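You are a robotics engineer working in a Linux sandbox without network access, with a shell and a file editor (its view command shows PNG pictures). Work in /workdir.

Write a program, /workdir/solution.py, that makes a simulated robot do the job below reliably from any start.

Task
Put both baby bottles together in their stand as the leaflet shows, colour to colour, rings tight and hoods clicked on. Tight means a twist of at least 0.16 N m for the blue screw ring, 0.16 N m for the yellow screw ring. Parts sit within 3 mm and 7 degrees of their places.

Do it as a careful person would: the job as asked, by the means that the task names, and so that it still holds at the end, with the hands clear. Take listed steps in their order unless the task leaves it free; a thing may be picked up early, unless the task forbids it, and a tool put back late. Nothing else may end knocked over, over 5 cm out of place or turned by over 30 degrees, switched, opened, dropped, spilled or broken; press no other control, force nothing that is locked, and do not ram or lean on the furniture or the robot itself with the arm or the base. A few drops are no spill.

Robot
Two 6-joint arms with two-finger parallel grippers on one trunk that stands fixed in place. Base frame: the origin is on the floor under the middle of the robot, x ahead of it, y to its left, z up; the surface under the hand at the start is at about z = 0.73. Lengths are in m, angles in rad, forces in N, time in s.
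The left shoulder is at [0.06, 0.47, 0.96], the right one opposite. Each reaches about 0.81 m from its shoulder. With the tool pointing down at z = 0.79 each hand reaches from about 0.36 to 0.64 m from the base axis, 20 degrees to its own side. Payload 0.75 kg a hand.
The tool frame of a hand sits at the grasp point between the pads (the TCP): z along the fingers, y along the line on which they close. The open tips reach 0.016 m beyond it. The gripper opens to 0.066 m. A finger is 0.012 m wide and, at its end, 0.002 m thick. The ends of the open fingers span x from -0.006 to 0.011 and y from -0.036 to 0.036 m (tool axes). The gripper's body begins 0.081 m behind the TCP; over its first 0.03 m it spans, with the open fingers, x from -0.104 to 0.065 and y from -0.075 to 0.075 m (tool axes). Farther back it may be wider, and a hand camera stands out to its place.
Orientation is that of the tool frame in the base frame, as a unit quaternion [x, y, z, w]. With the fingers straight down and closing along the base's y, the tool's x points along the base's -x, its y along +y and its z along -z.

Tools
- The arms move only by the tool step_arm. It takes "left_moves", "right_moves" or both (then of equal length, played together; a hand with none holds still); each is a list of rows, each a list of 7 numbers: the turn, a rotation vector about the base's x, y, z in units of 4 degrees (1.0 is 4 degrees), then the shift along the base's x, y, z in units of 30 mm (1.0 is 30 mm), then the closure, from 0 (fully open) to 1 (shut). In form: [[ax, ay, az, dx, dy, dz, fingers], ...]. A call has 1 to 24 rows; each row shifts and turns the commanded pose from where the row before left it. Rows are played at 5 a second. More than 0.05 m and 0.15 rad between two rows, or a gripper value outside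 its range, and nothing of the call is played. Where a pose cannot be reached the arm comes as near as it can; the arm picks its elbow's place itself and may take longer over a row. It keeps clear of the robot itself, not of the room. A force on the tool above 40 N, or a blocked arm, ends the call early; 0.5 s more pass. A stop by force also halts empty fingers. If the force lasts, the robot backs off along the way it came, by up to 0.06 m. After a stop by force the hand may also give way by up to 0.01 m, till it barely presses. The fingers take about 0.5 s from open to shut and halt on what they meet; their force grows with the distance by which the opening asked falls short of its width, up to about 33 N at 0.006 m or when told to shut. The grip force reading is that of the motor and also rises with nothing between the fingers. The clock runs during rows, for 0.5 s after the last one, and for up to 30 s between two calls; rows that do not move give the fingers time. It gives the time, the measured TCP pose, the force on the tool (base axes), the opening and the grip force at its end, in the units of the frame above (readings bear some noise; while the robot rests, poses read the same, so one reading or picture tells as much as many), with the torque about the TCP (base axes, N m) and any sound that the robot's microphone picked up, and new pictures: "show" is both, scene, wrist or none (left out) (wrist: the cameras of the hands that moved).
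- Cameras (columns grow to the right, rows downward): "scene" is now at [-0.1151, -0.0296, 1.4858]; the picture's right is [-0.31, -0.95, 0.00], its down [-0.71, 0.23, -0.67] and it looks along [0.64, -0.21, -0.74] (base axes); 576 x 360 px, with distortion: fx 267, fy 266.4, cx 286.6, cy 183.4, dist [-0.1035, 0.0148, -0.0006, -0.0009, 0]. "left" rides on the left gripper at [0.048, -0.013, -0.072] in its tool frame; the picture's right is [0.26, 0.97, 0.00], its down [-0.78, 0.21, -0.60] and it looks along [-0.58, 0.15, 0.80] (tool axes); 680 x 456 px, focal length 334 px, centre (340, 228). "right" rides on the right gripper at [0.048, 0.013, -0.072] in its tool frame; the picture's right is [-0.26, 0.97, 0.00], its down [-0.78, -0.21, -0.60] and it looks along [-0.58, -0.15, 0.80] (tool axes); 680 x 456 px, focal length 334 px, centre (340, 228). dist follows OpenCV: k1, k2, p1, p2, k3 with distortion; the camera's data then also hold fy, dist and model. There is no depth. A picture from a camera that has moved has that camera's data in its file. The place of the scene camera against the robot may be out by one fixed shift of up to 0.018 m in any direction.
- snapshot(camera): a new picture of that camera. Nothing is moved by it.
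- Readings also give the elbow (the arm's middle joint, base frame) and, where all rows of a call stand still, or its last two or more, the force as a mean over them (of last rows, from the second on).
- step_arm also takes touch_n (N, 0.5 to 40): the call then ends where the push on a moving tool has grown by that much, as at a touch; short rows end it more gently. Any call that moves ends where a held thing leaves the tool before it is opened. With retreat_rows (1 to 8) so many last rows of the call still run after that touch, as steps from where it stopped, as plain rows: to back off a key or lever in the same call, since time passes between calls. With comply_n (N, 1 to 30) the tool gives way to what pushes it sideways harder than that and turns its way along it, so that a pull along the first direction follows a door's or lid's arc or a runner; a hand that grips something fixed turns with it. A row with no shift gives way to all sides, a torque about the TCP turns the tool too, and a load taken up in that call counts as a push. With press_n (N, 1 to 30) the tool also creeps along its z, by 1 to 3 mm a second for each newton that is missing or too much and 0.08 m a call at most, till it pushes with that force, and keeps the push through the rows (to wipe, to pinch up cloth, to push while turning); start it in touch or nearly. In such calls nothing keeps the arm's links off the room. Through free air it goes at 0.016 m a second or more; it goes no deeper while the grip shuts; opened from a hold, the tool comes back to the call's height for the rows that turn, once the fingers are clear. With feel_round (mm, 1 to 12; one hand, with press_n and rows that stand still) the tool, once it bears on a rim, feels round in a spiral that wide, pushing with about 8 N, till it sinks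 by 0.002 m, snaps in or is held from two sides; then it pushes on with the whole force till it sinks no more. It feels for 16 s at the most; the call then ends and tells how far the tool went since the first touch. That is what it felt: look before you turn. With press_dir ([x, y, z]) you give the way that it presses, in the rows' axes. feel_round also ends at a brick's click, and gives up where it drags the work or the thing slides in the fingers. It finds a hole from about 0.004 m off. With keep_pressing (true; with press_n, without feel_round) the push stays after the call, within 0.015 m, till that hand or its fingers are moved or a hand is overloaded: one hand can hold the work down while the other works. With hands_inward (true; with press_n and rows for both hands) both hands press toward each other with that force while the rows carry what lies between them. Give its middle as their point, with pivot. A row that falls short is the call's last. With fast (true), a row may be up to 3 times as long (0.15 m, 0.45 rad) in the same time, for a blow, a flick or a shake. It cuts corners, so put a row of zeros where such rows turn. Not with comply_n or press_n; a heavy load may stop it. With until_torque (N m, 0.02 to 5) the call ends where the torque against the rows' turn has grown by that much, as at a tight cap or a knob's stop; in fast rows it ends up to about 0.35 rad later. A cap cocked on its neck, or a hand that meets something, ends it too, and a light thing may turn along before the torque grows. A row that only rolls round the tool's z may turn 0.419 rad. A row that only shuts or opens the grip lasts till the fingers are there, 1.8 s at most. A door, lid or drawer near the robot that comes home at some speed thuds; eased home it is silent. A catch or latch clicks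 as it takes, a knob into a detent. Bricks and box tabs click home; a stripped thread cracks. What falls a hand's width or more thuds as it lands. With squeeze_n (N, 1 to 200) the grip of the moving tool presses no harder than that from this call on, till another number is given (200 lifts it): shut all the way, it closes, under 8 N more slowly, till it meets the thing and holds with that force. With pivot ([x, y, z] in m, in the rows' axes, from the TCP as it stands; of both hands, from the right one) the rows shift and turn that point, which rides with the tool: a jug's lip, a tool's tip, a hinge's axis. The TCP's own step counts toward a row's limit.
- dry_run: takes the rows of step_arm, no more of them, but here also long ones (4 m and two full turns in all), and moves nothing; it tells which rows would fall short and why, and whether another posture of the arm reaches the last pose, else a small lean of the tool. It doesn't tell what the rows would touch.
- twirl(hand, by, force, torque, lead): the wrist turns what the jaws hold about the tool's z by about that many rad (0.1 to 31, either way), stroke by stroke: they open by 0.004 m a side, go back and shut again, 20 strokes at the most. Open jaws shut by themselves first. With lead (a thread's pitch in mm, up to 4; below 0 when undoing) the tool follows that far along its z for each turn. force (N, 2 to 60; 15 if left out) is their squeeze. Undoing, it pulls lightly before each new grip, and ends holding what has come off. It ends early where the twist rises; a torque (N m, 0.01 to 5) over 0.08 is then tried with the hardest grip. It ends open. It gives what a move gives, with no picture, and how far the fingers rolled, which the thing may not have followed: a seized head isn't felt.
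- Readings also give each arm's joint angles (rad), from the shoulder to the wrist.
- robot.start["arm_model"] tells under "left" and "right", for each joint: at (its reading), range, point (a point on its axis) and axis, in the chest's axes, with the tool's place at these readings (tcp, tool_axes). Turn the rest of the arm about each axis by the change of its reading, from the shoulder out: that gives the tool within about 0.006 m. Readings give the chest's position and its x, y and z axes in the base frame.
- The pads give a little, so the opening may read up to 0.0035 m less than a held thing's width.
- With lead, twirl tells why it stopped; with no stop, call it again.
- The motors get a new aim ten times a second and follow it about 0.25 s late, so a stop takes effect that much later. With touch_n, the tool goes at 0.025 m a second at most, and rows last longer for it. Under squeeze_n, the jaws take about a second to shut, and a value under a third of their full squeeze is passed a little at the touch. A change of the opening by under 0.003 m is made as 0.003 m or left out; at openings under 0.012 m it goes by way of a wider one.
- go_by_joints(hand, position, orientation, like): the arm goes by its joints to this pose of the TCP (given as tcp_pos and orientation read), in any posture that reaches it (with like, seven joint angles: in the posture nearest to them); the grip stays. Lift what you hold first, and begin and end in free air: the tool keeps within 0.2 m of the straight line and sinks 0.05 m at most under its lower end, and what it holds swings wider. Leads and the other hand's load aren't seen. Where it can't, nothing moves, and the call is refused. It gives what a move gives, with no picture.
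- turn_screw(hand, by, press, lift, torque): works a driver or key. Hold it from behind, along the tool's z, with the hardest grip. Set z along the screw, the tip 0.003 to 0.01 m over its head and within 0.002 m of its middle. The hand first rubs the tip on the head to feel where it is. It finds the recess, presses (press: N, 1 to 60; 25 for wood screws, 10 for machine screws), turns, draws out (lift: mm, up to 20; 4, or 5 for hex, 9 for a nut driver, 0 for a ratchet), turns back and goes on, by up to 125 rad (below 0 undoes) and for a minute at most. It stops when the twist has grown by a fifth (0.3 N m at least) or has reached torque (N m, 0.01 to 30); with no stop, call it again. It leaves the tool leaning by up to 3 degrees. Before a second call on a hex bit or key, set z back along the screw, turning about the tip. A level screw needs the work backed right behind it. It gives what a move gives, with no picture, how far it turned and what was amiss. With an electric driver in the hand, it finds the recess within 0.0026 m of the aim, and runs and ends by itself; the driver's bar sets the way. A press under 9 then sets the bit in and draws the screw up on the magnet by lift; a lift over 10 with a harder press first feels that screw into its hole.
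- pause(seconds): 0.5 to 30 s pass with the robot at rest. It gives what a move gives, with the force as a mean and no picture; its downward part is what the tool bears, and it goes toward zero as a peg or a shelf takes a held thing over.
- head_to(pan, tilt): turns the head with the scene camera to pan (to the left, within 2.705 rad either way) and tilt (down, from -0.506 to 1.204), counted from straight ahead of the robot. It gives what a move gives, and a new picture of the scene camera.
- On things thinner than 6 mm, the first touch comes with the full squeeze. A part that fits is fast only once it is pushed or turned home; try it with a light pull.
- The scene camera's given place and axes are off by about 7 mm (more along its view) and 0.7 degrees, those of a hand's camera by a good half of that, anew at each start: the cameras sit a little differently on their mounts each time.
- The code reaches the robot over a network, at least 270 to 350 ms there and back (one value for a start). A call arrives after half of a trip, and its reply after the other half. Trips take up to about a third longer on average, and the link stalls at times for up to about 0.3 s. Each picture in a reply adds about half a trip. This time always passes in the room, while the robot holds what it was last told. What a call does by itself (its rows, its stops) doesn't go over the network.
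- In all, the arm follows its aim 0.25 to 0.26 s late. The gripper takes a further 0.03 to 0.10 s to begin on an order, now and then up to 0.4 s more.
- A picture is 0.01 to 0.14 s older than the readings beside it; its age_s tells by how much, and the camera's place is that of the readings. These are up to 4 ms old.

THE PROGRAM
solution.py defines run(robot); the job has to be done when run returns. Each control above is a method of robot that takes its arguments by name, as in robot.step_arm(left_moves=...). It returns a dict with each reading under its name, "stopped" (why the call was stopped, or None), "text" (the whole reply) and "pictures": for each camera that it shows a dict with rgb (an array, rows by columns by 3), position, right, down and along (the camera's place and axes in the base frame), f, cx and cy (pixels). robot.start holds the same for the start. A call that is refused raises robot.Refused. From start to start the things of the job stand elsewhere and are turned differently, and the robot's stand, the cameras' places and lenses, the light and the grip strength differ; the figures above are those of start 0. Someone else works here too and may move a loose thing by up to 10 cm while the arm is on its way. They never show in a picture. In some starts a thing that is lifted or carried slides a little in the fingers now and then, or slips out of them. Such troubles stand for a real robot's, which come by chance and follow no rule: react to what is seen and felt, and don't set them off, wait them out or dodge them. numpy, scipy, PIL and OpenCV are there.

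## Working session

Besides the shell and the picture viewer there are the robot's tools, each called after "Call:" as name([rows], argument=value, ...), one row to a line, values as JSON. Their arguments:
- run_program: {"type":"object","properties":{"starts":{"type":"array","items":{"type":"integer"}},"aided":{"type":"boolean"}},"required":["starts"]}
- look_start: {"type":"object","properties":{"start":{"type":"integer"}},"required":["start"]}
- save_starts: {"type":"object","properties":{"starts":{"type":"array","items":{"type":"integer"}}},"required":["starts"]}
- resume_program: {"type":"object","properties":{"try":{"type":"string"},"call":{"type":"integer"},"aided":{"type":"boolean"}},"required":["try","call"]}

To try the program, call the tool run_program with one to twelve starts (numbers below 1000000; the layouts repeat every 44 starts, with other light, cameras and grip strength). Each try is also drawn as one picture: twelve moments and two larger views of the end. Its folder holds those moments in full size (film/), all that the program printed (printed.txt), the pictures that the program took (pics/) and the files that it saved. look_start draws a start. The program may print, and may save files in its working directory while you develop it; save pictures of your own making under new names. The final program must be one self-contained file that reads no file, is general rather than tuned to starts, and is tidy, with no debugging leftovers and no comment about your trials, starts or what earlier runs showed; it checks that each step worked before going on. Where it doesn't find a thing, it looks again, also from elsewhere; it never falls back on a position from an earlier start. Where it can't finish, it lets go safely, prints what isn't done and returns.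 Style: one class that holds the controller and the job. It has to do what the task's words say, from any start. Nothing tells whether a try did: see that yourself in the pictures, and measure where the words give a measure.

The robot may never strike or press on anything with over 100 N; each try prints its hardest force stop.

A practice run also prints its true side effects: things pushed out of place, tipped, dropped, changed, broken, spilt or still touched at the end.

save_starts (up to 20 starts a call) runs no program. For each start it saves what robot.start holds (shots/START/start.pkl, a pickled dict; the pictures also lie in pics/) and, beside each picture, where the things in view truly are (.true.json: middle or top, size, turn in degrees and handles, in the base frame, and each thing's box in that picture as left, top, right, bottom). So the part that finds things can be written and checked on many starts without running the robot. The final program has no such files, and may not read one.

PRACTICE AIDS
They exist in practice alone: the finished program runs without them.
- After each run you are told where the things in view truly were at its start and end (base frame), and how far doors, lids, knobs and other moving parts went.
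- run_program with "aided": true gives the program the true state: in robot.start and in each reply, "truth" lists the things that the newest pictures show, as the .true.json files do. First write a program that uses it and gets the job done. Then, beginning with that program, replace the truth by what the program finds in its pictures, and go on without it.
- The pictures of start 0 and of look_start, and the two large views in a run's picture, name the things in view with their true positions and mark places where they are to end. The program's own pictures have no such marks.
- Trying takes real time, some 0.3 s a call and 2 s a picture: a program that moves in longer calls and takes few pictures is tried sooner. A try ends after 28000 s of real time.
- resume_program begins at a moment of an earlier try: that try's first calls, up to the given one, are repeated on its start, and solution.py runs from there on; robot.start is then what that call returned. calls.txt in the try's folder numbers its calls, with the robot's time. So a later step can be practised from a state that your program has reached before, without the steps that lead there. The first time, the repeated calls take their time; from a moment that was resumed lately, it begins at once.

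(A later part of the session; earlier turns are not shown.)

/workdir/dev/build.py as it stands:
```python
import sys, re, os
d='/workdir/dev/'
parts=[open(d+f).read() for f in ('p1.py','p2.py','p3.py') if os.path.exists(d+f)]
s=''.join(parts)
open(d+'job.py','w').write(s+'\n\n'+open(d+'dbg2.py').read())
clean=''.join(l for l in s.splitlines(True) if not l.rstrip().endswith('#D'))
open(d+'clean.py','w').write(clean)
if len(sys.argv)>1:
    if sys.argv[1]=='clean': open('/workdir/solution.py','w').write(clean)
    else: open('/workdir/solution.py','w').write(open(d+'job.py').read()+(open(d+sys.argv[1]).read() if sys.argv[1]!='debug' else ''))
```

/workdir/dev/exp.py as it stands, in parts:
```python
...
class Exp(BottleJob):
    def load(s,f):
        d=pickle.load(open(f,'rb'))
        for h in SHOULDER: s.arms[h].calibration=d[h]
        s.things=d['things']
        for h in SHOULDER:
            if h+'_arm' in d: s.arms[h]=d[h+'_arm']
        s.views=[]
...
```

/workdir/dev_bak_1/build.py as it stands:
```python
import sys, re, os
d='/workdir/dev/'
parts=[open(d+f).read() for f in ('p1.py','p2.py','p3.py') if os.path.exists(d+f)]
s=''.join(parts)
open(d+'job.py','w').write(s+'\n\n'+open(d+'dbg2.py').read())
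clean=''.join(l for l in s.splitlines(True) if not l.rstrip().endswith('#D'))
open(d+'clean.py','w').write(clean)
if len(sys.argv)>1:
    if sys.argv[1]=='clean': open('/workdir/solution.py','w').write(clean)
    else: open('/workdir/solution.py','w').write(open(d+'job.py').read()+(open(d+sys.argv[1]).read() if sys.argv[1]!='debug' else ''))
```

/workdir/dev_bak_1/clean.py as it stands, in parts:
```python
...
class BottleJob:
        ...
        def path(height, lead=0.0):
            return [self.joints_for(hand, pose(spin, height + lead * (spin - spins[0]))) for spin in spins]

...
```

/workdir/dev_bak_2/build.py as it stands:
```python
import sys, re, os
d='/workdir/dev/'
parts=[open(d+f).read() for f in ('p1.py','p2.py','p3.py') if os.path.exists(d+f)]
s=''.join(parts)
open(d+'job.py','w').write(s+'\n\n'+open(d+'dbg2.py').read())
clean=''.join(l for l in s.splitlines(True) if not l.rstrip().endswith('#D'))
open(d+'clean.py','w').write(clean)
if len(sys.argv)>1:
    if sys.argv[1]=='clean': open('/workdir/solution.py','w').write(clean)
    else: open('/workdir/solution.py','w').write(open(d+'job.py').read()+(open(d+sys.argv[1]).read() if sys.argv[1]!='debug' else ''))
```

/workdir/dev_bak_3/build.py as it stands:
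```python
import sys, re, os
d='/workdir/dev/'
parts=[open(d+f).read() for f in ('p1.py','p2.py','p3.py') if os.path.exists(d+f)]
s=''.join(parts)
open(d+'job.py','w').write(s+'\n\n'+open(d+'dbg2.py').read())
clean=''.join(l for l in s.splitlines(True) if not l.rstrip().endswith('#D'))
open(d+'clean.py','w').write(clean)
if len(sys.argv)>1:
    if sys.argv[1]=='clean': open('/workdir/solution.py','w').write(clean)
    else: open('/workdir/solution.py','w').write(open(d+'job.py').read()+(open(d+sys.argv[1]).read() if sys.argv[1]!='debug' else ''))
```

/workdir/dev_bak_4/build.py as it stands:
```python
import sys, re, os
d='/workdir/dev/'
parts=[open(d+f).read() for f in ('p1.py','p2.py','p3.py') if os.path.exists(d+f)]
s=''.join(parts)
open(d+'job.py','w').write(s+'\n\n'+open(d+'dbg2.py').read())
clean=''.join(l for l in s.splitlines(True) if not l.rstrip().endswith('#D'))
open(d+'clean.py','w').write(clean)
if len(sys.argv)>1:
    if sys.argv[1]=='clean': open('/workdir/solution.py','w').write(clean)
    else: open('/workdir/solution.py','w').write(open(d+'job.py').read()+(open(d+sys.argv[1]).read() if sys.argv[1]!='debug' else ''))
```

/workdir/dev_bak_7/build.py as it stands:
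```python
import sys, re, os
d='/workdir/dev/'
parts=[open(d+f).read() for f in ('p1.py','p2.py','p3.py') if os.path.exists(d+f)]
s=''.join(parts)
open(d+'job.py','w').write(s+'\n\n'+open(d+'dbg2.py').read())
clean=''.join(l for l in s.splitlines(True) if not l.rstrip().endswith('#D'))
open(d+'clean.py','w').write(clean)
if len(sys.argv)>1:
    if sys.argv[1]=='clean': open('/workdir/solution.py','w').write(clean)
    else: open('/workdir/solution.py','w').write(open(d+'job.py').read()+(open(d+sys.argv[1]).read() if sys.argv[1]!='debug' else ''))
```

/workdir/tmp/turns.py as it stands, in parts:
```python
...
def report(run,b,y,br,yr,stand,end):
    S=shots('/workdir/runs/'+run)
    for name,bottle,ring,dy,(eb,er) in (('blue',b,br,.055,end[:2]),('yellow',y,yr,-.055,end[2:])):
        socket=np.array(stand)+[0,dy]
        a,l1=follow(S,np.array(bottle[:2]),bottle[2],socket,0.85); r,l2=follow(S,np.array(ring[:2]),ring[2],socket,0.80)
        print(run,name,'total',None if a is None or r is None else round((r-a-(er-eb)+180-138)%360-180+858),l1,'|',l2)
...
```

Call:
resume_program(try="077_start110", call=337, aided=true)

```text
start 110: the program ran to its end; ended at 1038 s after 89 calls; force stops 0; side effects: blue ring is still touched; picture: runs/082_start110/film.png
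truly, at the start (base frame, m): blue baby bottle middle [0.461, 0.135, 0.796], turned 128.0 degrees; bottle teat middle [0.426, -0.168, 0.764], turned -7.0 degrees; yellow baby bottle middle [0.31, -0.234, 0.796], turned 111.0 degrees; bottle teat middle [0.54, 0.103, 0.764], turned 106.0 degrees; blue screw ring middle [0.312, -0.09, 0.75], turned 146.0 degrees; blue bottle hood middle [0.365, 0.173, 0.764], turned -73.0 degrees; yellow screw ring middle [0.319, 0.031, 0.75], turned -101.0 degrees; yellow bottle hood middle [0.557, -0.075, 0.764], turned 89.0 degrees; bottle stand middle [0.45, -0.015, 0.759], turned -90.0 degrees; green draining board middle [0.42, -0.015, 0.735], turned -90.0 degrees; bottle leaflet middle [0.749, -0.038, 0.863], turned -81.0 degrees
truly, at the end (base frame, m): blue baby bottle middle [0.45, 0.038, 0.804], turned -28.0 degrees; bottle teat middle [0.452, -0.071, 0.878], turned -22.0 degrees; yellow baby bottle middle [0.451, -0.071, 0.804], turned 111.0 degrees; bottle teat middle [0.45, 0.038, 0.878], turned -8.0 degrees; blue screw ring middle [0.45, 0.038, 0.858], turned -111.0 degrees; blue bottle hood middle [0.365, 0.173, 0.764], turned -73.0 degrees; yellow screw ring middle [0.319, 0.031, 0.75], turned -101.0 degrees; yellow bottle hood middle [0.557, -0.075, 0.764], turned 89.0 degrees; bottle stand middle [0.451, -0.017, 0.759], turned -90.0 degrees; green draining board middle [0.42, -0.015, 0.735], turned -90.0 degrees; bottle leaflet middle [0.749, -0.038, 0.863], turned -81.0 degrees
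stroke left 0.2 107.8
total 825 spin 0 tb 20 t000 ring [0.453, 0.038, 0.859] teat [0.452, 0.037, 0.878] bottle [0.453, 0.038]
t99 turn 20 from 825 total 825 spin 19 tb 20 t000 teat [0.45, 0.038, 0.878] F 26.0 T 0.33
t108 turn -25 from 825 total 802 spin 0 tb 20 t000 teat [0.451, 0.037, 0.878] F 30.9 T -0.13
t115 turn 40 from 802 total 826 spin 15 tb 19 t000 teat [0.45, 0.038, 0.878] F 25.8 T 0.33
t130 turn -70 from 826 total 757 spin 0 tb 20 t000 teat [0.451, 0.038, 0.878] F 24.6 T -0.18
t136 turn 10 from 757 total 766 spin 0 tb 20 t000 teat [0.45, 0.037, 0.878] F 28.6 T 0.13
t142 turn 10 from 766 total 776 spin 0 tb 19 t000 teat [0.45, 0.037, 0.878] F 29.2 T 0.17
t148 turn 10 from 776 total 785 spin 1 tb 20 t000 teat [0.45, 0.038, 0.878] F 27.9 T 0.12
t154 turn 10 from 785 total 795 spin 0 tb 20 t000 teat [0.45, 0.038, 0.878] F 26.1 T 0.15
t160 turn 10 from 795 total 805 spin 0 tb 20 t000 teat [0.45, 0.038, 0.878] F 24.4 T 0.16
t166 turn 10 from 805 total 815 spin 0 tb 19 t000 teat [0.449, 0.038, 0.878] F 26.3 T 0.13
t172 turn 10 from 815 total 825 spin 0 tb 19 t000 teat [0.45, 0.038, 0.878] F 24.2 T 0.23
t218 turn 10 from 825 total 825 spin 6 tb 20 t000 teat [0.451, 0.037, 0.878] F 31.2 T 0.31
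t224 turn 10 from 825 total 825 spin 10 tb 20 t000 teat [0.451, 0.038, 0.878] F 30.7 T 0.33
t281 ROCK -60 from 825 total 777 spin -13 tb 19 t000 teat [0.451, 0.039, 0.878] F 31.5 T -0.13
t316 turn -50 from 777 total 728 spin 0 tb 20 t000 teat [0.45, 0.038, 0.878] F 30.8 T -0.15
t322 turn 40 from 728 total 767 spin 0 tb 20 t010 teat [0.449, 0.039, 0.878] F 24.7 T 0.11
t355 turn 40 from 768 total 806 spin 1 tb 20 t000 teat [0.45, 0.038, 0.878] F 29.8 T 0.14
t362 turn 40 from 806 total 836 spin 10 tb 19 t111 teat [0.449, 0.039, 0.878] F 24.2 T 0.34
t402 turn 40 from 836 total 836 spin 38 tb 19 t000 teat [0.45, 0.038, 0.878] F 29.8 T 0.36
```

```bash
cd /workdir && python3 dev/build.py clean
```

```text
(no output)
```

```bash
cd /workdir && md5sum solution.py dev/final_v3.py && wc solution.py && ls runs | tail -8
```

```text
973d868c004ea9f7a4c189ef6bbf7c4e  solution.py
973d868c004ea9f7a4c189ef6bbf7c4e  dev/final_v3.py
 1556 10059 83617 solution.py
078_start104
079_start104
080_start104
081_start111
081_start112
081_start113
081_start114
082_start110
```

Call:
run_program(starts=[117,119,120,121,123,124])

```text
start 117: the program ran to its end; ended at 1525 s after 591 calls; force stops 0; side effects: none; picture: runs/083_start117/film.png
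truly, at the start (base frame, m): blue baby bottle middle [0.539, 0.06, 0.796], turned -77.0 degrees; bottle teat middle [0.55, -0.08, 0.764], turned 86.0 degrees; yellow baby bottle middle [0.517, -0.232, 0.796], turned -87.0 degrees; bottle teat middle [0.322, -0.252, 0.764], turned -73.0 degrees; blue screw ring middle [0.354, -0.048, 0.75], turned -33.0 degrees; blue bottle hood middle [0.392, 0.217, 0.764], turned -45.0 degrees; yellow screw ring middle [0.307, 0.185, 0.75], turned -93.0 degrees; yellow bottle hood middle [0.331, -0.144, 0.764], turned -177.0 degrees; bottle stand middle [0.45, -0.015, 0.759], turned -90.0 degrees; green draining board middle [0.42, -0.015, 0.735], turned -90.0 degrees; bottle leaflet middle [0.751, 0.033, 0.863], turned -90.0 degrees
truly, at the end (base frame, m): blue baby bottle middle [0.448, 0.039, 0.804], turned 75.0 degrees; yellow baby bottle middle [0.447, -0.072, 0.804], turned -141.0 degrees; bottle teat middle [0.447, -0.071, 0.878], turned -131.0 degrees; blue screw ring middle [0.448, 0.039, 0.859], turned 52.0 degrees; blue bottle hood middle [0.448, 0.039, 0.887], turned -65.0 degrees; yellow screw ring middle [0.447, -0.072, 0.859], turned 20.0 degrees; yellow bottle hood middle [0.447, -0.072, 0.887], turned 179.0 degrees
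The ring stalls between 785 and 826 degrees and is backed off.
The ring stalls between 919 and 964 degrees and is backed off.
The blue ring is tight after some 875 degrees; its twist has grown by 0.21 N m.
The ring stalls between 875 and 919 degrees and is backed off.
The yellow ring is tight after some 875 degrees; its twist has grown by 0.22 N m.
The blue hood has clicked on.
The yellow hood has clicked on.
Both bottles are together in the stand.

start 119: the program ran to its end; ended at 1514 s after 593 calls; force stops 0; side effects: none; picture: runs/083_start119/film.png
truly, at the start (base frame, m): blue baby bottle middle [0.558, 0.15, 0.796], turned 150.0 degrees; bottle teat middle [0.348, 0.1, 0.764], turned 26.0 degrees; yellow baby bottle middle [0.506, -0.271, 0.796], turned 35.0 degrees; bottle teat middle [0.316, -0.241, 0.764], turned -33.0 degrees; blue screw ring middle [0.394, -0.322, 0.745], turned 76.0 degrees; blue bottle hood middle [0.55, 0.067, 0.764], turned -78.0 degrees; yellow screw ring middle [0.547, -0.102, 0.75], turned -32.0 degrees; yellow bottle hood middle [0.45, -0.181, 0.764], turned 46.0 degrees; bottle stand middle [0.45, -0.015, 0.759], turned -90.0 degrees; green draining board middle [0.42, -0.015, 0.735], turned -90.0 degrees; bottle leaflet middle [0.716, 0.002, 0.863], turned -87.0 degrees
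truly, at the end (base frame, m): blue baby bottle middle [0.447, 0.034, 0.804], turned 64.0 degrees; yellow baby bottle middle [0.445, -0.074, 0.804], turned -51.0 degrees; bottle teat middle [0.446, -0.075, 0.878], turned -131.0 degrees; blue screw ring middle [0.447, 0.034, 0.859], turned 33.0 degrees; blue bottle hood middle [0.447, 0.034, 0.887], turned -48.0 degrees; yellow screw ring middle [0.445, -0.074, 0.859], turned 35.0 degrees; yellow bottle hood middle [0.445, -0.074, 0.887], turned -59.0 degrees
The ring stalls between 875 and 919 degrees and is backed off.
The blue ring is tight after some 875 degrees; its twist has grown by 0.28 N m.
The ring stalls between 875 and 919 degrees and is backed off.
The yellow ring is tight after some 875 degrees; its twist has grown by 0.22 N m.
The blue hood has clicked on.
The yellow hood has clicked on.
Both bottles are together in the stand.

start 120: the program ran to its end; ended at 1760 s after 687 calls; force stops 1, the hardest at 40 N; side effects: none; picture: runs/083_start120/film.png
truly, at the start (base frame, m): blue baby bottle middle [0.519, 0.177, 0.796], turned 82.0 degrees; bottle teat middle [0.355, 0.017, 0.764], turned -45.0 degrees; yellow baby bottle middle [0.313, -0.266, 0.796], turned -94.0 degrees; bottle teat middle [0.356, 0.093, 0.764], turned -145.0 degrees; blue screw ring middle [0.508, -0.215, 0.75], turned -110.0 degrees; blue bottle hood middle [0.372, 0.209, 0.764], turned -2.0 degrees; yellow screw ring middle [0.544, -0.013, 0.75], turned 71.0 degrees; yellow bottle hood middle [0.405, -0.193, 0.764], turned -168.0 degrees; bottle stand middle [0.45, -0.015, 0.759], turned -90.0 degrees; green draining board middle [0.42, -0.015, 0.735], turned -90.0 degrees; bottle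 leaflet middle [0.708, -0.132, 0.863], turned -93.0 degrees
truly, at the end (base frame, m): blue baby bottle middle [0.445, 0.041, 0.804], turned 11.0 degrees; yellow baby bottle middle [0.448, -0.069, 0.804], turned -121.0 degrees; blue screw ring middle [0.445, 0.041, 0.859], turned 91.0 degrees; blue bottle hood middle [0.445, 0.041, 0.887], turned -2.0 degrees; yellow screw ring middle [0.448, -0.069, 0.859], turned 146.0 degrees; yellow bottle hood middle [0.448, -0.069, 0.887], turned -154.0 degrees
The ring stalls between 826 and 875 degrees and is backed off.
The blue ring is tight after some 875 degrees; its twist has grown by 0.25 N m.
Trouble: the right arm stopped short: stopped in row 3 (right hand): the force on the tool passed its limit at 40 N (the readings are from after the stop); the commanded pose is now the measured one
The ring stalls between 785 and 854 degrees and is backed off.
The ring stalls between 953 and 998 degrees and is backed off.
The yellow ring is tight after some 875 degrees; its twist has grown by 0.25 N m.
The blue hood has clicked on.
The yellow hood has clicked on.
Both bottles are together in the stand.

start 121: the program ran to its end; ended at 1326 s after 538 calls; force stops 0; side effects: none; picture: runs/083_start121/film.png
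truly, at the start (base frame, m): blue baby bottle middle [0.507, 0.175, 0.796], turned -119.0 degrees; bottle teat middle [0.317, -0.009, 0.764], turned -155.0 degrees; yellow baby bottle middle [0.567, -0.121, 0.796], turned 180.0 degrees; bottle teat middle [0.474, -0.168, 0.764], turned -147.0 degrees; blue screw ring middle [0.402, -0.338, 0.74], turned 45.0 degrees; blue bottle hood middle [0.388, 0.212, 0.764], turned 168.0 degrees; yellow screw ring middle [0.316, 0.105, 0.75], turned -166.0 degrees; yellow bottle hood middle [0.391, -0.191, 0.764], turned 70.0 degrees; bottle stand middle [0.45, -0.015, 0.759], turned -90.0 degrees; green draining board middle [0.42, -0.015, 0.735], turned -90.0 degrees; bottle leaflet middle [0.737, 0.009, 0.863], turned -93.0 degrees
truly, at the end (base frame, m): blue baby bottle middle [0.449, 0.039, 0.804], turned -166.0 degrees; yellow baby bottle middle [0.45, -0.07, 0.804], turned 134.0 degrees; bottle teat middle [0.45, -0.07, 0.878], turned 149.0 degrees; blue screw ring middle [0.449, 0.039, 0.859], turned -44.0 degrees; blue bottle hood middle [0.449, 0.039, 0.887], turned 153.0 degrees; yellow screw ring middle [0.45, -0.07, 0.859], turned 13.0 degrees; yellow bottle hood middle [0.45, -0.07, 0.887], turned 55.0 degrees
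Trouble: the right arm stopped short: out of reach
Trouble: the right arm stopped short: out of reach
Trouble: the right arm stopped short: out of reach
The ring stalls between 826 and 875 degrees and is backed off.
The blue ring is tight after some 875 degrees; its twist has grown by 0.23 N m.
The ring stalls between 830 and 875 degrees and is backed off.
The yellow ring is tight after some 874 degrees; its twist has grown by 0.35 N m.
The blue hood has clicked on.
The yellow hood has clicked on.
Both bottles are together in the stand.

start 123: the program ran to its end; ended at 1377 s after 552 calls; force stops 0; side effects: none; picture: runs/083_start123/film.png
truly, at the start (base frame, m): blue baby bottle middle [0.554, 0.144, 0.796], turned -26.0 degrees; bottle teat middle [0.362, -0.084, 0.764], turned -165.0 degrees; yellow baby bottle middle [0.343, -0.284, 0.796], turned 48.0 degrees; bottle teat middle [0.35, -0.205, 0.764], turned -168.0 degrees; blue screw ring middle [0.557, -0.136, 0.75], turned 106.0 degrees; blue bottle hood middle [0.431, 0.142, 0.764], turned 106.0 degrees; yellow screw ring middle [0.35, 0.122, 0.75], turned 17.0 degrees; yellow bottle hood middle [0.461, -0.259, 0.764], turned 3.0 degrees; bottle stand middle [0.45, -0.015, 0.759], turned -90.0 degrees; green draining board middle [0.42, -0.015, 0.735], turned -90.0 degrees
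truly, at the end (base frame, m): blue baby bottle middle [0.449, 0.039, 0.804], turned -77.0 degrees; yellow baby bottle middle [0.449, -0.07, 0.804], turned -46.0 degrees; blue screw ring middle [0.449, 0.039, 0.859], turned -40.0 degrees; blue bottle hood middle [0.449, 0.039, 0.887], turned -163.0 degrees; yellow screw ring middle [0.449, -0.07, 0.859], turned 103.0 degrees; yellow bottle hood middle [0.449, -0.07, 0.887], turned 20.0 degrees
The ring stalls between 826 and 875 degrees and is backed off.
The blue ring is tight after some 875 degrees; its twist has grown by 0.38 N m.
The ring stalls between 919 and 964 degrees and is backed off.
The yellow ring is tight after some 875 degrees; its twist has grown by 0.19 N m.
The blue hood has clicked on.
The yellow hood has clicked on.
Both bottles are together in the stand.

start 124: the program ran to its end; ended at 1744 s after 673 calls; force stops 0; side effects: none; picture: runs/083_start124/film.png
truly, at the start (base frame, m): blue baby bottle middle [0.465, 0.113, 0.796], turned 12.0 degrees; bottle teat middle [0.37, -0.068, 0.764], turned 1.0 degrees; yellow baby bottle middle [0.546, -0.142, 0.796], turned 27.0 degrees; bottle teat middle [0.342, 0.008, 0.764], turned 41.0 degrees; blue screw ring middle [0.409, -0.33, 0.75], turned 80.0 degrees; blue bottle hood middle [0.325, 0.158, 0.764], turned -172.0 degrees; yellow screw ring middle [0.549, 0.016, 0.75], turned -10.0 degrees; yellow bottle hood middle [0.533, -0.305, 0.764], turned 80.0 degrees; bottle stand middle [0.45, -0.065, 0.759], turned -90.0 degrees; green draining board middle [0.42, -0.065, 0.735], turned -90.0 degrees
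truly, at the end (base frame, m): blue baby bottle middle [0.449, -0.013, 0.804], turned -8.0 degrees; yellow baby bottle middle [0.448, -0.122, 0.804], turned -75.0 degrees; blue screw ring middle [0.449, -0.013, 0.859], turned -112.0 degrees; blue bottle hood middle [0.449, -0.013, 0.887], turned -112.0 degrees; yellow screw ring middle [0.448, -0.122, 0.859], turned -141.0 degrees; yellow bottle hood middle [0.448, -0.122, 0.887], turned 112.0 degrees
Trouble: the right arm stopped short: stopped in row 16 (right hand): the held thing left the tool; the commanded pose is now the measured one
The ring stalls between 830 and 873 degrees and is backed off.
The blue ring is tight after some 858 degrees; its twist has grown by 0.22 N m.
The ring stalls between 830 and 875 degrees and is backed off.
The ring stalls between 874 and 918 degrees and is backed off.
The yellow ring is tight after some 875 degrees; its twist has grown by 0.20 N m.
The blue hood has clicked on.
The yellow hood has clicked on.
Both bottles are together in the stand.
```

```bash
cd /workdir && md5sum solution.py && cat tmp/turns.py && ls runs/083_start119 runs/083_start124 && ls runs/083_start119/film
```

```text
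973d868c004ea9f7a4c189ef6bbf7c4e  solution.py
"""turns.py RUN  bx by byaw  yx yy yyaw  brx bry bryaw  yrx yry yryaw   standx standy  end: b br y yr"""
import sys,glob,json,os; sys.path.insert(0,'/workdir/dev')
import numpy as np, clean as c
def shots(run):
    out=[]
    for f in sorted(glob.glob(run+'/pics/*.json'),key=lambda f:int(os.path.basename(f).split('_')[0])):
        n,cam=os.path.basename(f)[:-5].split('_')[:2]
        if '.true' in f: continue
        if cam=='scene': out.append((int(n),'scene',None,None)); continue
        d=json.load(open(f)); off,m=c.camera_mount(cam); R=np.column_stack([d['right'],d['down'],d['along']])@m.T
        p=np.array(d['position'])-R@off
        out.append((int(n),cam,p,np.degrees(np.arctan2(R[1,1],R[0,1]))))
    return out
def follow(S,xy,yaw,socket,zmax):
    i=0; log=''
    while True:
        i=next((k for k in range(i,len(S)) if S[k][2] is not None and np.linalg.norm(S[k][2][:2]-xy)<0.022 and S[k][2][2]<zmax),None)
        if i is None: return None,log+' lost'
        j=next(k for k in range(i,len(S)) if S[k][1]=='scene')
        at=[k for k in range(i,j) if np.linalg.norm(S[k][2][:2]-socket)<0.018]
        k=at[min(1,len(at)-1)] if at else j-1
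        yaw+=S[k][3]-S[i][3]; log+=f' {S[i][0]}->{S[k][0]}'
        if at: return yaw,log
        xy=S[k][2][:2]; i=j
def report(run,b,y,br,yr,stand,end):
    S=shots('/workdir/runs/'+run)
    for name,bottle,ring,dy,(eb,er) in (('blue',b,br,.055,end[:2]),('yellow',y,yr,-.055,end[2:])):
        socket=np.array(stand)+[0,dy]
        a,l1=follow(S,np.array(bottle[:2]),bottle[2],socket,0.85); r,l2=follow(S,np.array(ring[:2]),ring[2],socket,0.80)
        print(run,name,'total',None if a is None or r is None else round((r-a-(er-eb)+180-138)%360-180+858),l1,'|',l2)
if __name__=='__main__':
    report('076_start11',(.502,.077,-176),(.546,-.272,-65),(.428,-.395,93),(.404,.135,166),(.45,-.065),(104,52,0,0))
    report('077_start106',(.543,.143,149),(.317,-.264,-10),(.36,-.165,90),(.349,.15,96),(.45,-.015),(109,-106,-31,-81))
    report('077_start107',(.339,.019,153),(.333,-.244,36),(.42,-.264,20),(.329,.114,116),(.45,-.015),(162,-34,-30,-117))
    report('077_start110',(.461,.135,128),(.31,-.234,111),(.312,-.09,146),(.319,.031,-101),(.45,-.015),(62,-10,43,36))
    report('081_start111',(.383,.043,15),(.501,-.257,-5),(.503,-.14,-110),(.497,-.056,-75),(.4,-.115),(-99,117,-77,-8))
    report('081_start112',(.352,.101,-37),(.564,-.365,2),(.401,-.28,-29),(.349,-.055,-55),(.45,-.115),(107,22,-39,11))
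    report('081_start113',(.516,.172,-86),(.334,.048,51),(.41,-.284,-92),(.339,.195,130),(.45,-.015),(28,-55,-12,-32))
    report('081_start114',(.536,.124,88),(.429,-.271,-141),(.322,-.164,16),(.456,-.164,-24),(.45,-.015),(-133,47,-165,180))
runs/083_start119:
calls.txt
film
film.png
pics
printed.txt
solution.py

runs/083_start124:
calls.txt
film
film.png
pics
printed.txt
solution.py
00_0s.png
01_55s.png
02_117s.png
03_191s.png
04_296s.png
05_444s.png
06_656s.png
07_810s.png
08_985s.png
09_1187s.png
10_1368s.png
11_1514s.png
```

View /workdir/runs/083_start119/film.png

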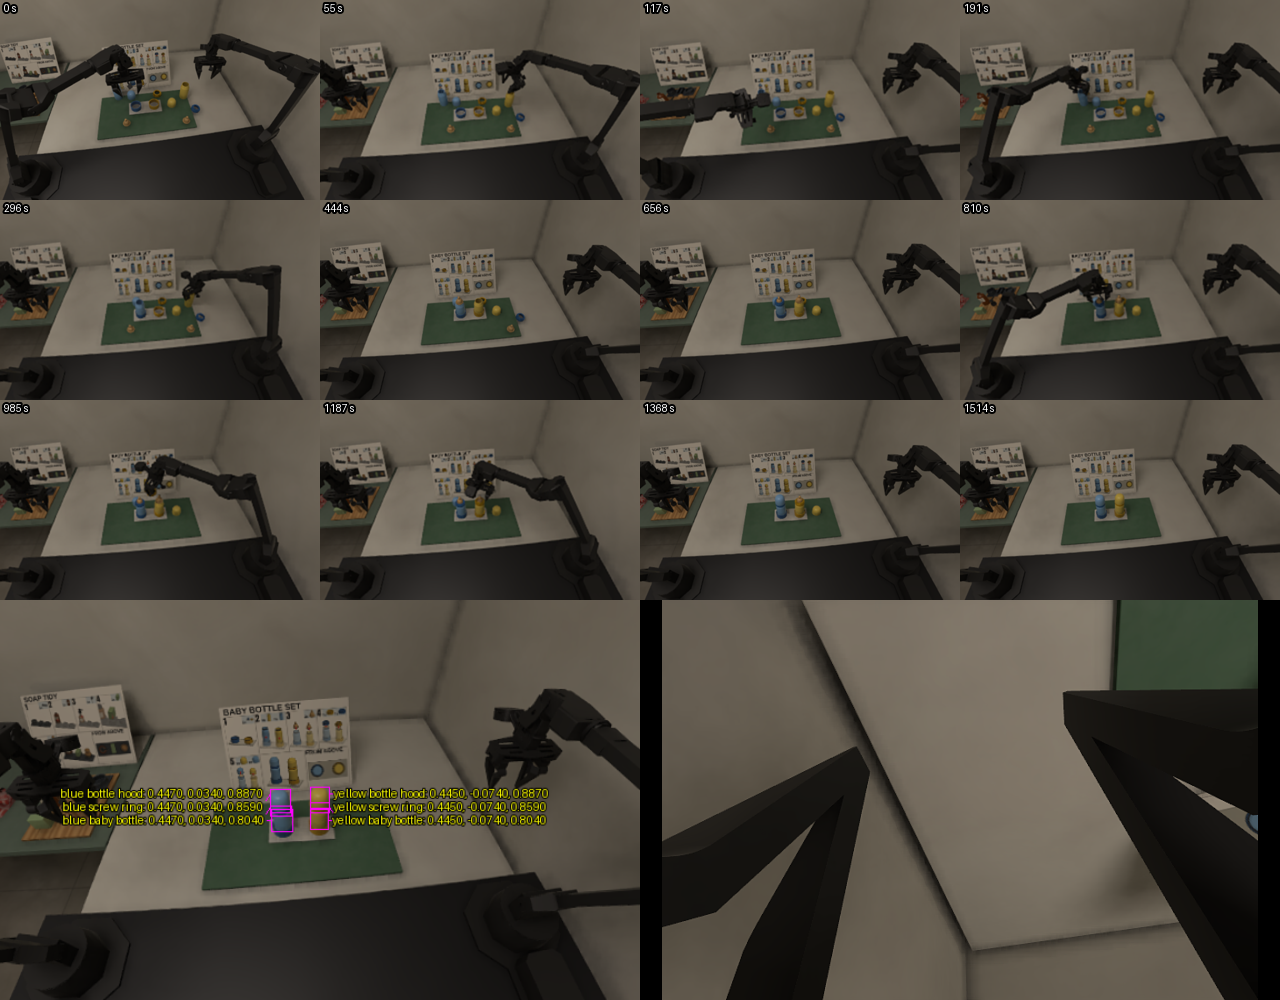

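View /workdir/runs/083_start124/film.png

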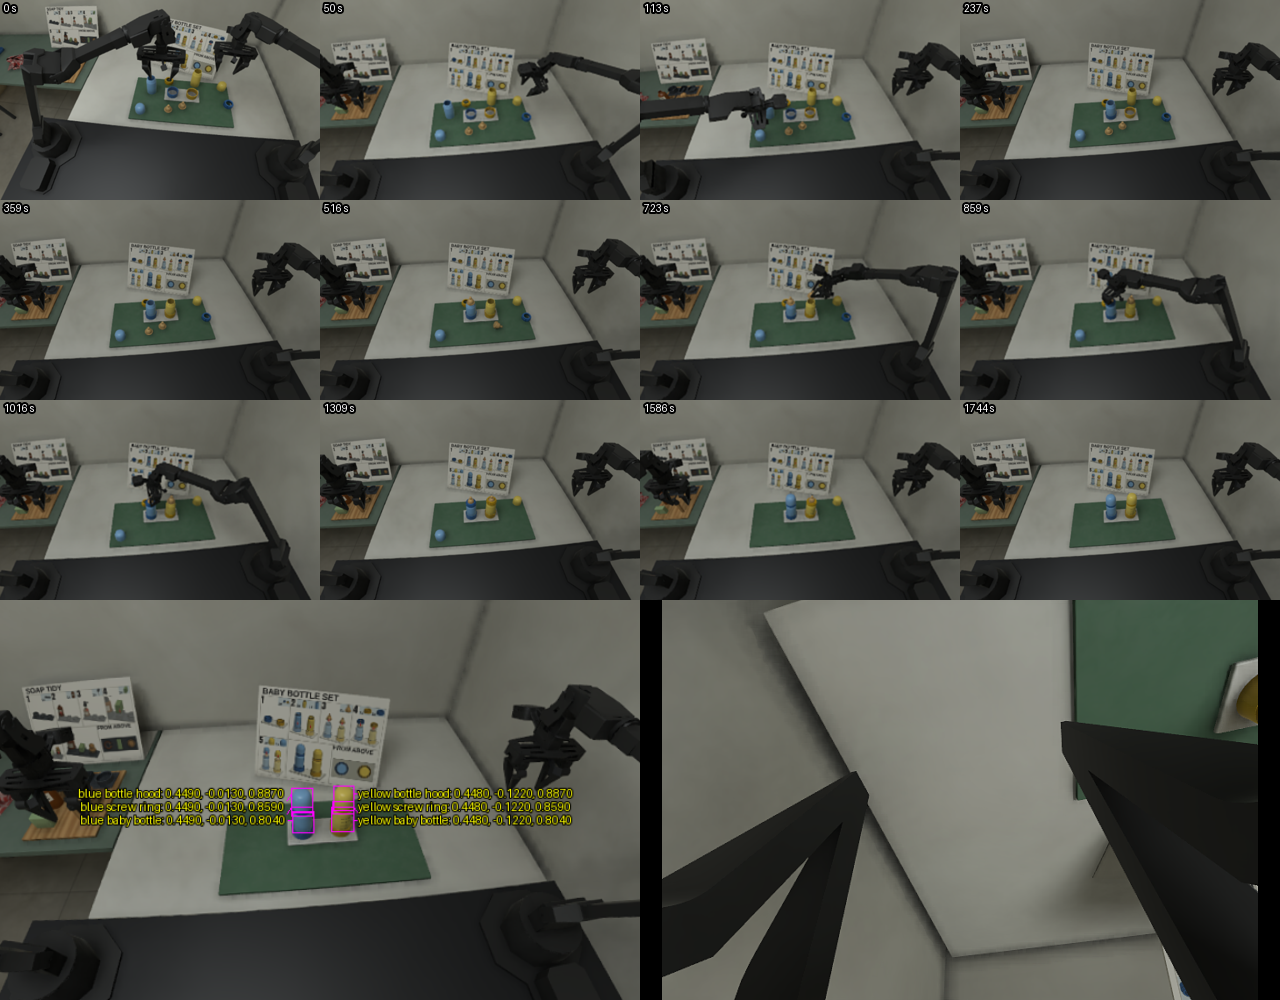

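```bash
cd /workdir && cat > tmp/turns2.py <<'E'
import sys; sys.path.insert(0,'/workdir/tmp')
from turns import report
report('083_start117',(.539,.06,-77),(.517,-.232,-87),(.354,-.048,-33),(.307,.185,-93),(.45,-.015),(75,52,-141,20))
report('083_start119',(.558,.15,150),(.506,-.271,35),(.394,-.322,76),(.547,-.102,-32),(.45,-.015),(64,33,-51,35))
report('083_start120',(.519,.177,82),(.313,-.266,-94),(.508,-.215,-110),(.544,-.013,71),(.45,-.015),(11,91,-121,146))
report('083_start121',(.507,.175,-119),(.567,-.121,180),(.402,-.338,45),(.316,.105,-166),(.45,-.015),(-166,-44,134,13))
report('083_start123',(.554,.144,-26),(.343,-.284,48),(.557,-.136,106),(.35,.122,17),(.45,-.015),(-77,-40,-46,103))
report('083_start124',(.465,.113,12),(.546,-.142,27),(.409,-.33,80),(.549,.016,-10),(.45,-.065),(-8,-112,-75,-141))
E
python3 tmp/turns2.py; echo; grep -n -i "left the tool\|thud\|slid" runs/083_start*/calls.txt | cut -c1-260 | head -20; head -5 runs/083_start124/calls.txt | cut -c1-200; ls runs/083_start119/pics | grep scene.png | tr '\n' ' '
```

```text
083_start117 blue total 815  82->94 |  273->289
083_start117 yellow total 868  124->136 |  429->442
083_start119 blue total 856  90->102 |  257->272
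083_start119 yellow total 854  139->150 |  425->439
083_start120 blue total 868  124->134 |  279->283 305->317
083_start120 yellow total 858  168->182 |  90->95 428->437
083_start121 blue total 867  87->99 |  237->250 271->285
083_start121 yellow total 825  135->147 |  396->407
083_start123 blue total 859  87->98 |  252->255 278->294
083_start123 yellow total 869  135->147 |  394->406
083_start124 blue total 845  82->94 |  340->351
083_start124 yellow total 839  140->151 |  497->501 523->535

1 5.0 s step_arm
2 10.2 s step_arm
3 11.7 s head_to
4 24.2 s step_arm
5 25.3 s step_arm
000_scene.png 007_scene.png 066_scene.png 116_scene.png 164_scene.png 202_scene.png 239_scene.png 287_scene.png 408_scene.png 460_scene.png 546_scene.png 584_scene.png 599_scene.png 634_scene.png 
```

```bash
cd /workdir && grep -n "def " solution.py | sed -n 1,200p | tr '\n' ';' | cut -c1-6000; echo; echo; cat dev/r_p1.py; echo ------; cat runs/082_start110/printed.txt | cut -c1-220 | head -120
```

```text
73:def unit(v):;77:def sigmoid(x):;81:def turn(vector):;85:def turn_of(matrix):;89:def about_y(a):;94:def about_z(a):;99:def turn_between(a, b):;106:def tilt_of(axes):;110:def compose(a, b):;115:def invert(pose):;119:def raised(pose, height):;123:def spun(pose, angle):;127:def ring_height(turned):;132:def bearing(hand, p):;138:def tool_axes(heading, lean):;143:def grasp_of(hold, lean):;151:def forward(hand, q):;159:def inverse(hand, p, axes, reach=UPPER_ARM + FOREARM - 1e-4):;173:def jacobian(hand, q):;179:def camera_mount(hand):;186:def gripper_points():;201:def lathe(points, creases=()):;217:def slab(length, width, height):;234:def make_thing(kind, colour, p=(0, 0, 0), axes=np.eye(3)):;242:def middle_of(thing):;246:def lowest(thing):;250:def highest(thing):;254:def set_prior(thing, shift,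 tilt):;260:def distance_to(thing, points):;271:def hidden_by(shape, points, eye):;294:def slab_contour(shape, eye):;309:def contour(shape, eye, count):;344:def colour_maps(rgb):;364:def project(view, points):;369:def on_level(view, pixels, z):;375:def pixels_per_metre(view, p):;379:def likeness(view, colour, pixels):;388:def covered(view, things, margin=5):;399:def outline(view, thing, others=(), count=60):;425:def match_edges(view, thing, others, span):;461:def match_blob(view, thing, others, distance):;485:def twist_equations(match):;499:def twist_about(p, axes):;507:    def __init__(self, robot):;524:    def joints(self, hand):;528:    def tool(self, hand, q=None, calibration=None):;534:    def camera(self, hand, q, calibration=None):;539:    def joints_for(self, hand, pose):;543:    def line(self, hand, pose, step=0.03, start=None):;551:    def sweep(hand, start, end):;561:    def ground(self, points):;565:    def others(self, *ignored):;568:    def room(self, pose, obstacles, extra=()):;578:    def load_points(self, hand):;582:    def strain(self, hand, pose):;594:    def effort(self, hand, pose, rise, obstacles, limit=3.0):;606:    def command_for(self, hand, q, press=0.0):;611:    def follow(self, hand, path, rest=0, press=0.0, **options):;627:    def grip(self, hand, closure, **options):;632:    def trim(self, hand, pose, point=np.zeros(3), gain=1.0):;641:    def settle(self, hand, pose, point=np.zeros(3), within=0.001, level=0.003):;660:    def travel(self, hand, goal):;678:    def park(self, hand):;682:    def make_way_for(self, hand):;687:    def scene_view(self):;699:    def hand_view(self, hand):;707:    def camera_axes(picture):;710:    def develop(self, view, rgb):;716:    def aim_view(self, view):;720:    def look_around(self, hand, points):;738:    def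 look_beside(self, hand, pose):;752:    def adjust(self, matches, things, calibrate=False):;758:        def add(key, spread, miss):;800:    def fit(self, views, things, distances=(), spans=(10, 6, 4, 3, 2), calibrate=False):;817:    def refine(self, thing, views, shift, tilt):;829:    def knows(self, thing):;832:    def forget(self, thing):;835:    def near_edge(self, p):;839:    def guesses(self, view, thing, attitudes):;866:    def locate(self, thing, views):;877:    def search(self, thing, views, enough, fallen=False):;897:    def search_missing(self, views):;903:    def find_board(self, scene):;916:    def overview(self, scene):;923:    def calibrate(self, views, distances):;933:    def identify(self, scene, views):;945:    def survey(self):;964:    def confirms(self, view, thing):;969:    def find_stand(self, views, anywhere=False):;987:    def check_stand(self, views):;991:    def review(self):;1010:    def study(self, p, count=3):;1014:    def hunt(self, part, colour):;1027:    def seat(self, part, colour):;1031:    def part_for(self, kind, colour):;1035:    def grips(self, part):;1040:    def held_grip(self, hand):;1045:    def efforts(self, grips, frame, obstacles):;1056:    def foresee(self, part):;1064:    def hemmed_in(self, part):;1072:    def spots(self, part, lying):;1089:    def plan(self, part, colour, early, holder=None):;1116:    def plan_stroke(self, stack):;1135:    def lower(self, hand, pose, height, beyond=0.0, lag=0.0047):;1147:    def rise(self, hand, height):;1150:    def let_go(self, hand):;1160:    def holds(self, hand):;1163:    def inspect(self, hand):;1185:    def check_hold(self, hand):;1190:    def confirm_near(self, thing, views):;1198:    def shut(self, hand, hold):;1205:    def close_on(self, hand, hold, pose, axis, tries):;1219:    def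 pick(self, part, hand, grasp, hold):;1241:    def set_down(self, hand, frame):;1247:    def set_aside(self, hand, frame):;1254:    def unload(self, hand):;1265:    def deliver(self, hand, colour, axes):;1273:        def pose(height):;1276:        def lined_up(height, within, tilt):;1280:        def hover(height, within):;1306:    def on_seat(self, part, colour, views):;1329:    def search_askew(self, part, seat, views):;1342:    def next_part(self, kind, colour):;1347:    def mount(self, kind, colour):;1370:    def ring_is_down(self, stack, views):;1378:    def feel_thread(self, hand, thread, by):;1407:    def rock(self, hand, pose, start, end, turned):;1414:    def stroke(self, hand, thread, pose, span):;1445:    def tighten(self, colour):;1451:        def pose(angle, turned, above=0.0, tilt=np.eye(3)):;1479:    def click(self, colour):;1509:    def back_off(self):;1523:    def attempt(self, step, *arguments):;1533:    def run(self):;1555:def run(robot):;


def run(robot):
    import time
    t0 = time.time()
    J = rebuild(robot); X = harness(J, 'blue', 825); hand = X.hand
    stack = J.stacks['blue']; _, grasp, heading, span = J.plan_stroke(stack)
    def short(t): return t.split(' ring')[0] + t[t.index(' teat'):t.index(' bottle')]
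    def state(name, before, expect):
        text = X.look(expect)
        print(f"t{time.time() - t0:.0f} {name} from {before:.0f} {short(text)} F {J.reading[hand + '_ft_force'][2]} T {J.reading[hand + '_ft_torque'][2]}", flush=True)
        return X.total - before
    def room(by):
        if not X.press or not 0 <= X.at + by <= span:
            if X.press: X.release()
            X.grip(0 if by > 0 else span, False); J.follow(hand, [J.joints_for(hand, X.pose(X.at))] * 3, press=np.array([8, 16, 24])); X.press = 24
    def quiet(by, press=24, pace=1):
        room(by); before = X.total
        path = [J.joints_for(hand, X.pose(X.at + a, 0, a)) for a in np.linspace(0, by, 1 + int(np.ceil(abs(by) / ROW_TURN / pace - .01)))[1:]]
        X.at += by; J.follow(hand, path, press=press, fast=pace > 1); X.press = press
        return state(f'turn {by}', before, by)
    def rock(by, amp=0.07, press=23, rows=17):
        room(by); before = X.total
        def tilted(a, k):
            p, R = X.pose(a); T = turn(amp * np.array([np.cos(0.8 * k), np.sin(0.8 * k), 0])); centre = X.foot + 0.05 * UP
            return centre + T @ (p - centre), T @ R
        path = [J.joints_for(hand, tilted(X.at + by * k / rows, k)) for k in range(rows)]
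        X.at += by; J.follow(hand, path + [J.joints_for(hand, X.pose(X.at))] * 2, press=press); X.press = press
        return state(f'ROCK {by}', before, by)
    X.begin(); print(X.look())
    X.grip(70); J.follow(hand, [J.joints_for(hand, X.pose(X.at))] * 3, press=np.array([8, 16, 24])); X.press = 24
    quiet(20); quiet(-25); quiet(40, pace=2); quiet(-70)
    for _ in range(9): quiet(10)
    rock(-60); quiet(-50)
    for _ in range(4): quiet(40, pace=2)
------
stroke left 0.2 107.8
total 825 spin 0 tb 20 t000 ring [0.453, 0.038, 0.859] teat [0.452, 0.037, 0.878] bottle [0.453, 0.038]
t99 turn 20 from 825 total 825 spin 19 tb 20 t000 teat [0.45, 0.038, 0.878] F 26.0 T 0.33
t108 turn -25 from 825 total 802 spin 0 tb 20 t000 teat [0.451, 0.037, 0.878] F 30.9 T -0.13
t115 turn 40 from 802 total 826 spin 15 tb 19 t000 teat [0.45, 0.038, 0.878] F 25.8 T 0.33
t130 turn -70 from 826 total 757 spin 0 tb 20 t000 teat [0.451, 0.038, 0.878] F 24.6 T -0.18
t136 turn 10 from 757 total 766 spin 0 tb 20 t000 teat [0.45, 0.037, 0.878] F 28.6 T 0.13
t142 turn 10 from 766 total 776 spin 0 tb 19 t000 teat [0.45, 0.037, 0.878] F 29.2 T 0.17
t148 turn 10 from 776 total 785 spin 1 tb 20 t000 teat [0.45, 0.038, 0.878] F 27.9 T 0.12
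t154 turn 10 from 785 total 795 spin 0 tb 20 t000 teat [0.45, 0.038, 0.878] F 26.1 T 0.15
t160 turn 10 from 795 total 805 spin 0 tb 20 t000 teat [0.45, 0.038, 0.878] F 24.4 T 0.16
t166 turn 10 from 805 total 815 spin 0 tb 19 t000 teat [0.449, 0.038, 0.878] F 26.3 T 0.13
t172 turn 10 from 815 total 825 spin 0 tb 19 t000 teat [0.45, 0.038, 0.878] F 24.2 T 0.23
t218 turn 10 from 825 total 825 spin 6 tb 20 t000 teat [0.451, 0.037, 0.878] F 31.2 T 0.31
t224 turn 10 from 825 total 825 spin 10 tb 20 t000 teat [0.451, 0.038, 0.878] F 30.7 T 0.33
t281 ROCK -60 from 825 total 777 spin -13 tb 19 t000 teat [0.451, 0.039, 0.878] F 31.5 T -0.13
t316 turn -50 from 777 total 728 spin 0 tb 20 t000 teat [0.45, 0.038, 0.878] F 30.8 T -0.15
t322 turn 40 from 728 total 767 spin 0 tb 20 t010 teat [0.449, 0.039, 0.878] F 24.7 T 0.11
t355 turn 40 from 768 total 806 spin 1 tb 20 t000 teat [0.45, 0.038, 0.878] F 29.8 T 0.14
t362 turn 40 from 806 total 836 spin 10 tb 19 t111 teat [0.449, 0.039, 0.878] F 24.2 T 0.34
t402 turn 40 from 836 total 836 spin 38 tb 19 t000 teat [0.45, 0.038, 0.878] F 29.8 T 0.36
```

```bash
cd /workdir && python3 - <<'E'
import cv2, numpy as np, json
for run,(a,b) in {'083_start119':('007','634')}.items():
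    A=cv2.imread(f'runs/{run}/pics/{a}_scene.png'); B=cv2.imread(f'runs/{run}/pics/{b}_scene.png')
    for n in (a,b):
        d=json.load(open(f'runs/{run}/pics/{n}_scene.json')); print(n,np.round(d['position'],4),np.round(d['along'],4))
    d=json.load(open(f'runs/{run}/pics/{b}_scene.json'))
    R=np.array([d['right'],d['down'],d['along']]); q=R@(np.array([.45,-.015,.75])-d['position']); u=int(d['cx']+d['f']*q[0]/q[2]); v=int(d['cy']+d['f']*q[1]/q[2])
    print(u,v)
    cr=lambda I:cv2.resize(cv2.convertScaleAbs(I[v-45:v+45,u-80:u+80],alpha=1.8),None,fx=7,fy=7,interpolation=cv2.INTER_CUBIC)
    cv2.imwrite('tmp/stand119.png',np.vstack([cr(A),cr(B)]))
E
```

```text
007 [-0.112  -0.0094  1.4842] [ 0.6572 -0.0647 -0.751 ]
634 [-0.112  -0.0094  1.4842] [ 0.6572 -0.0647 -0.7509]
272 202
```

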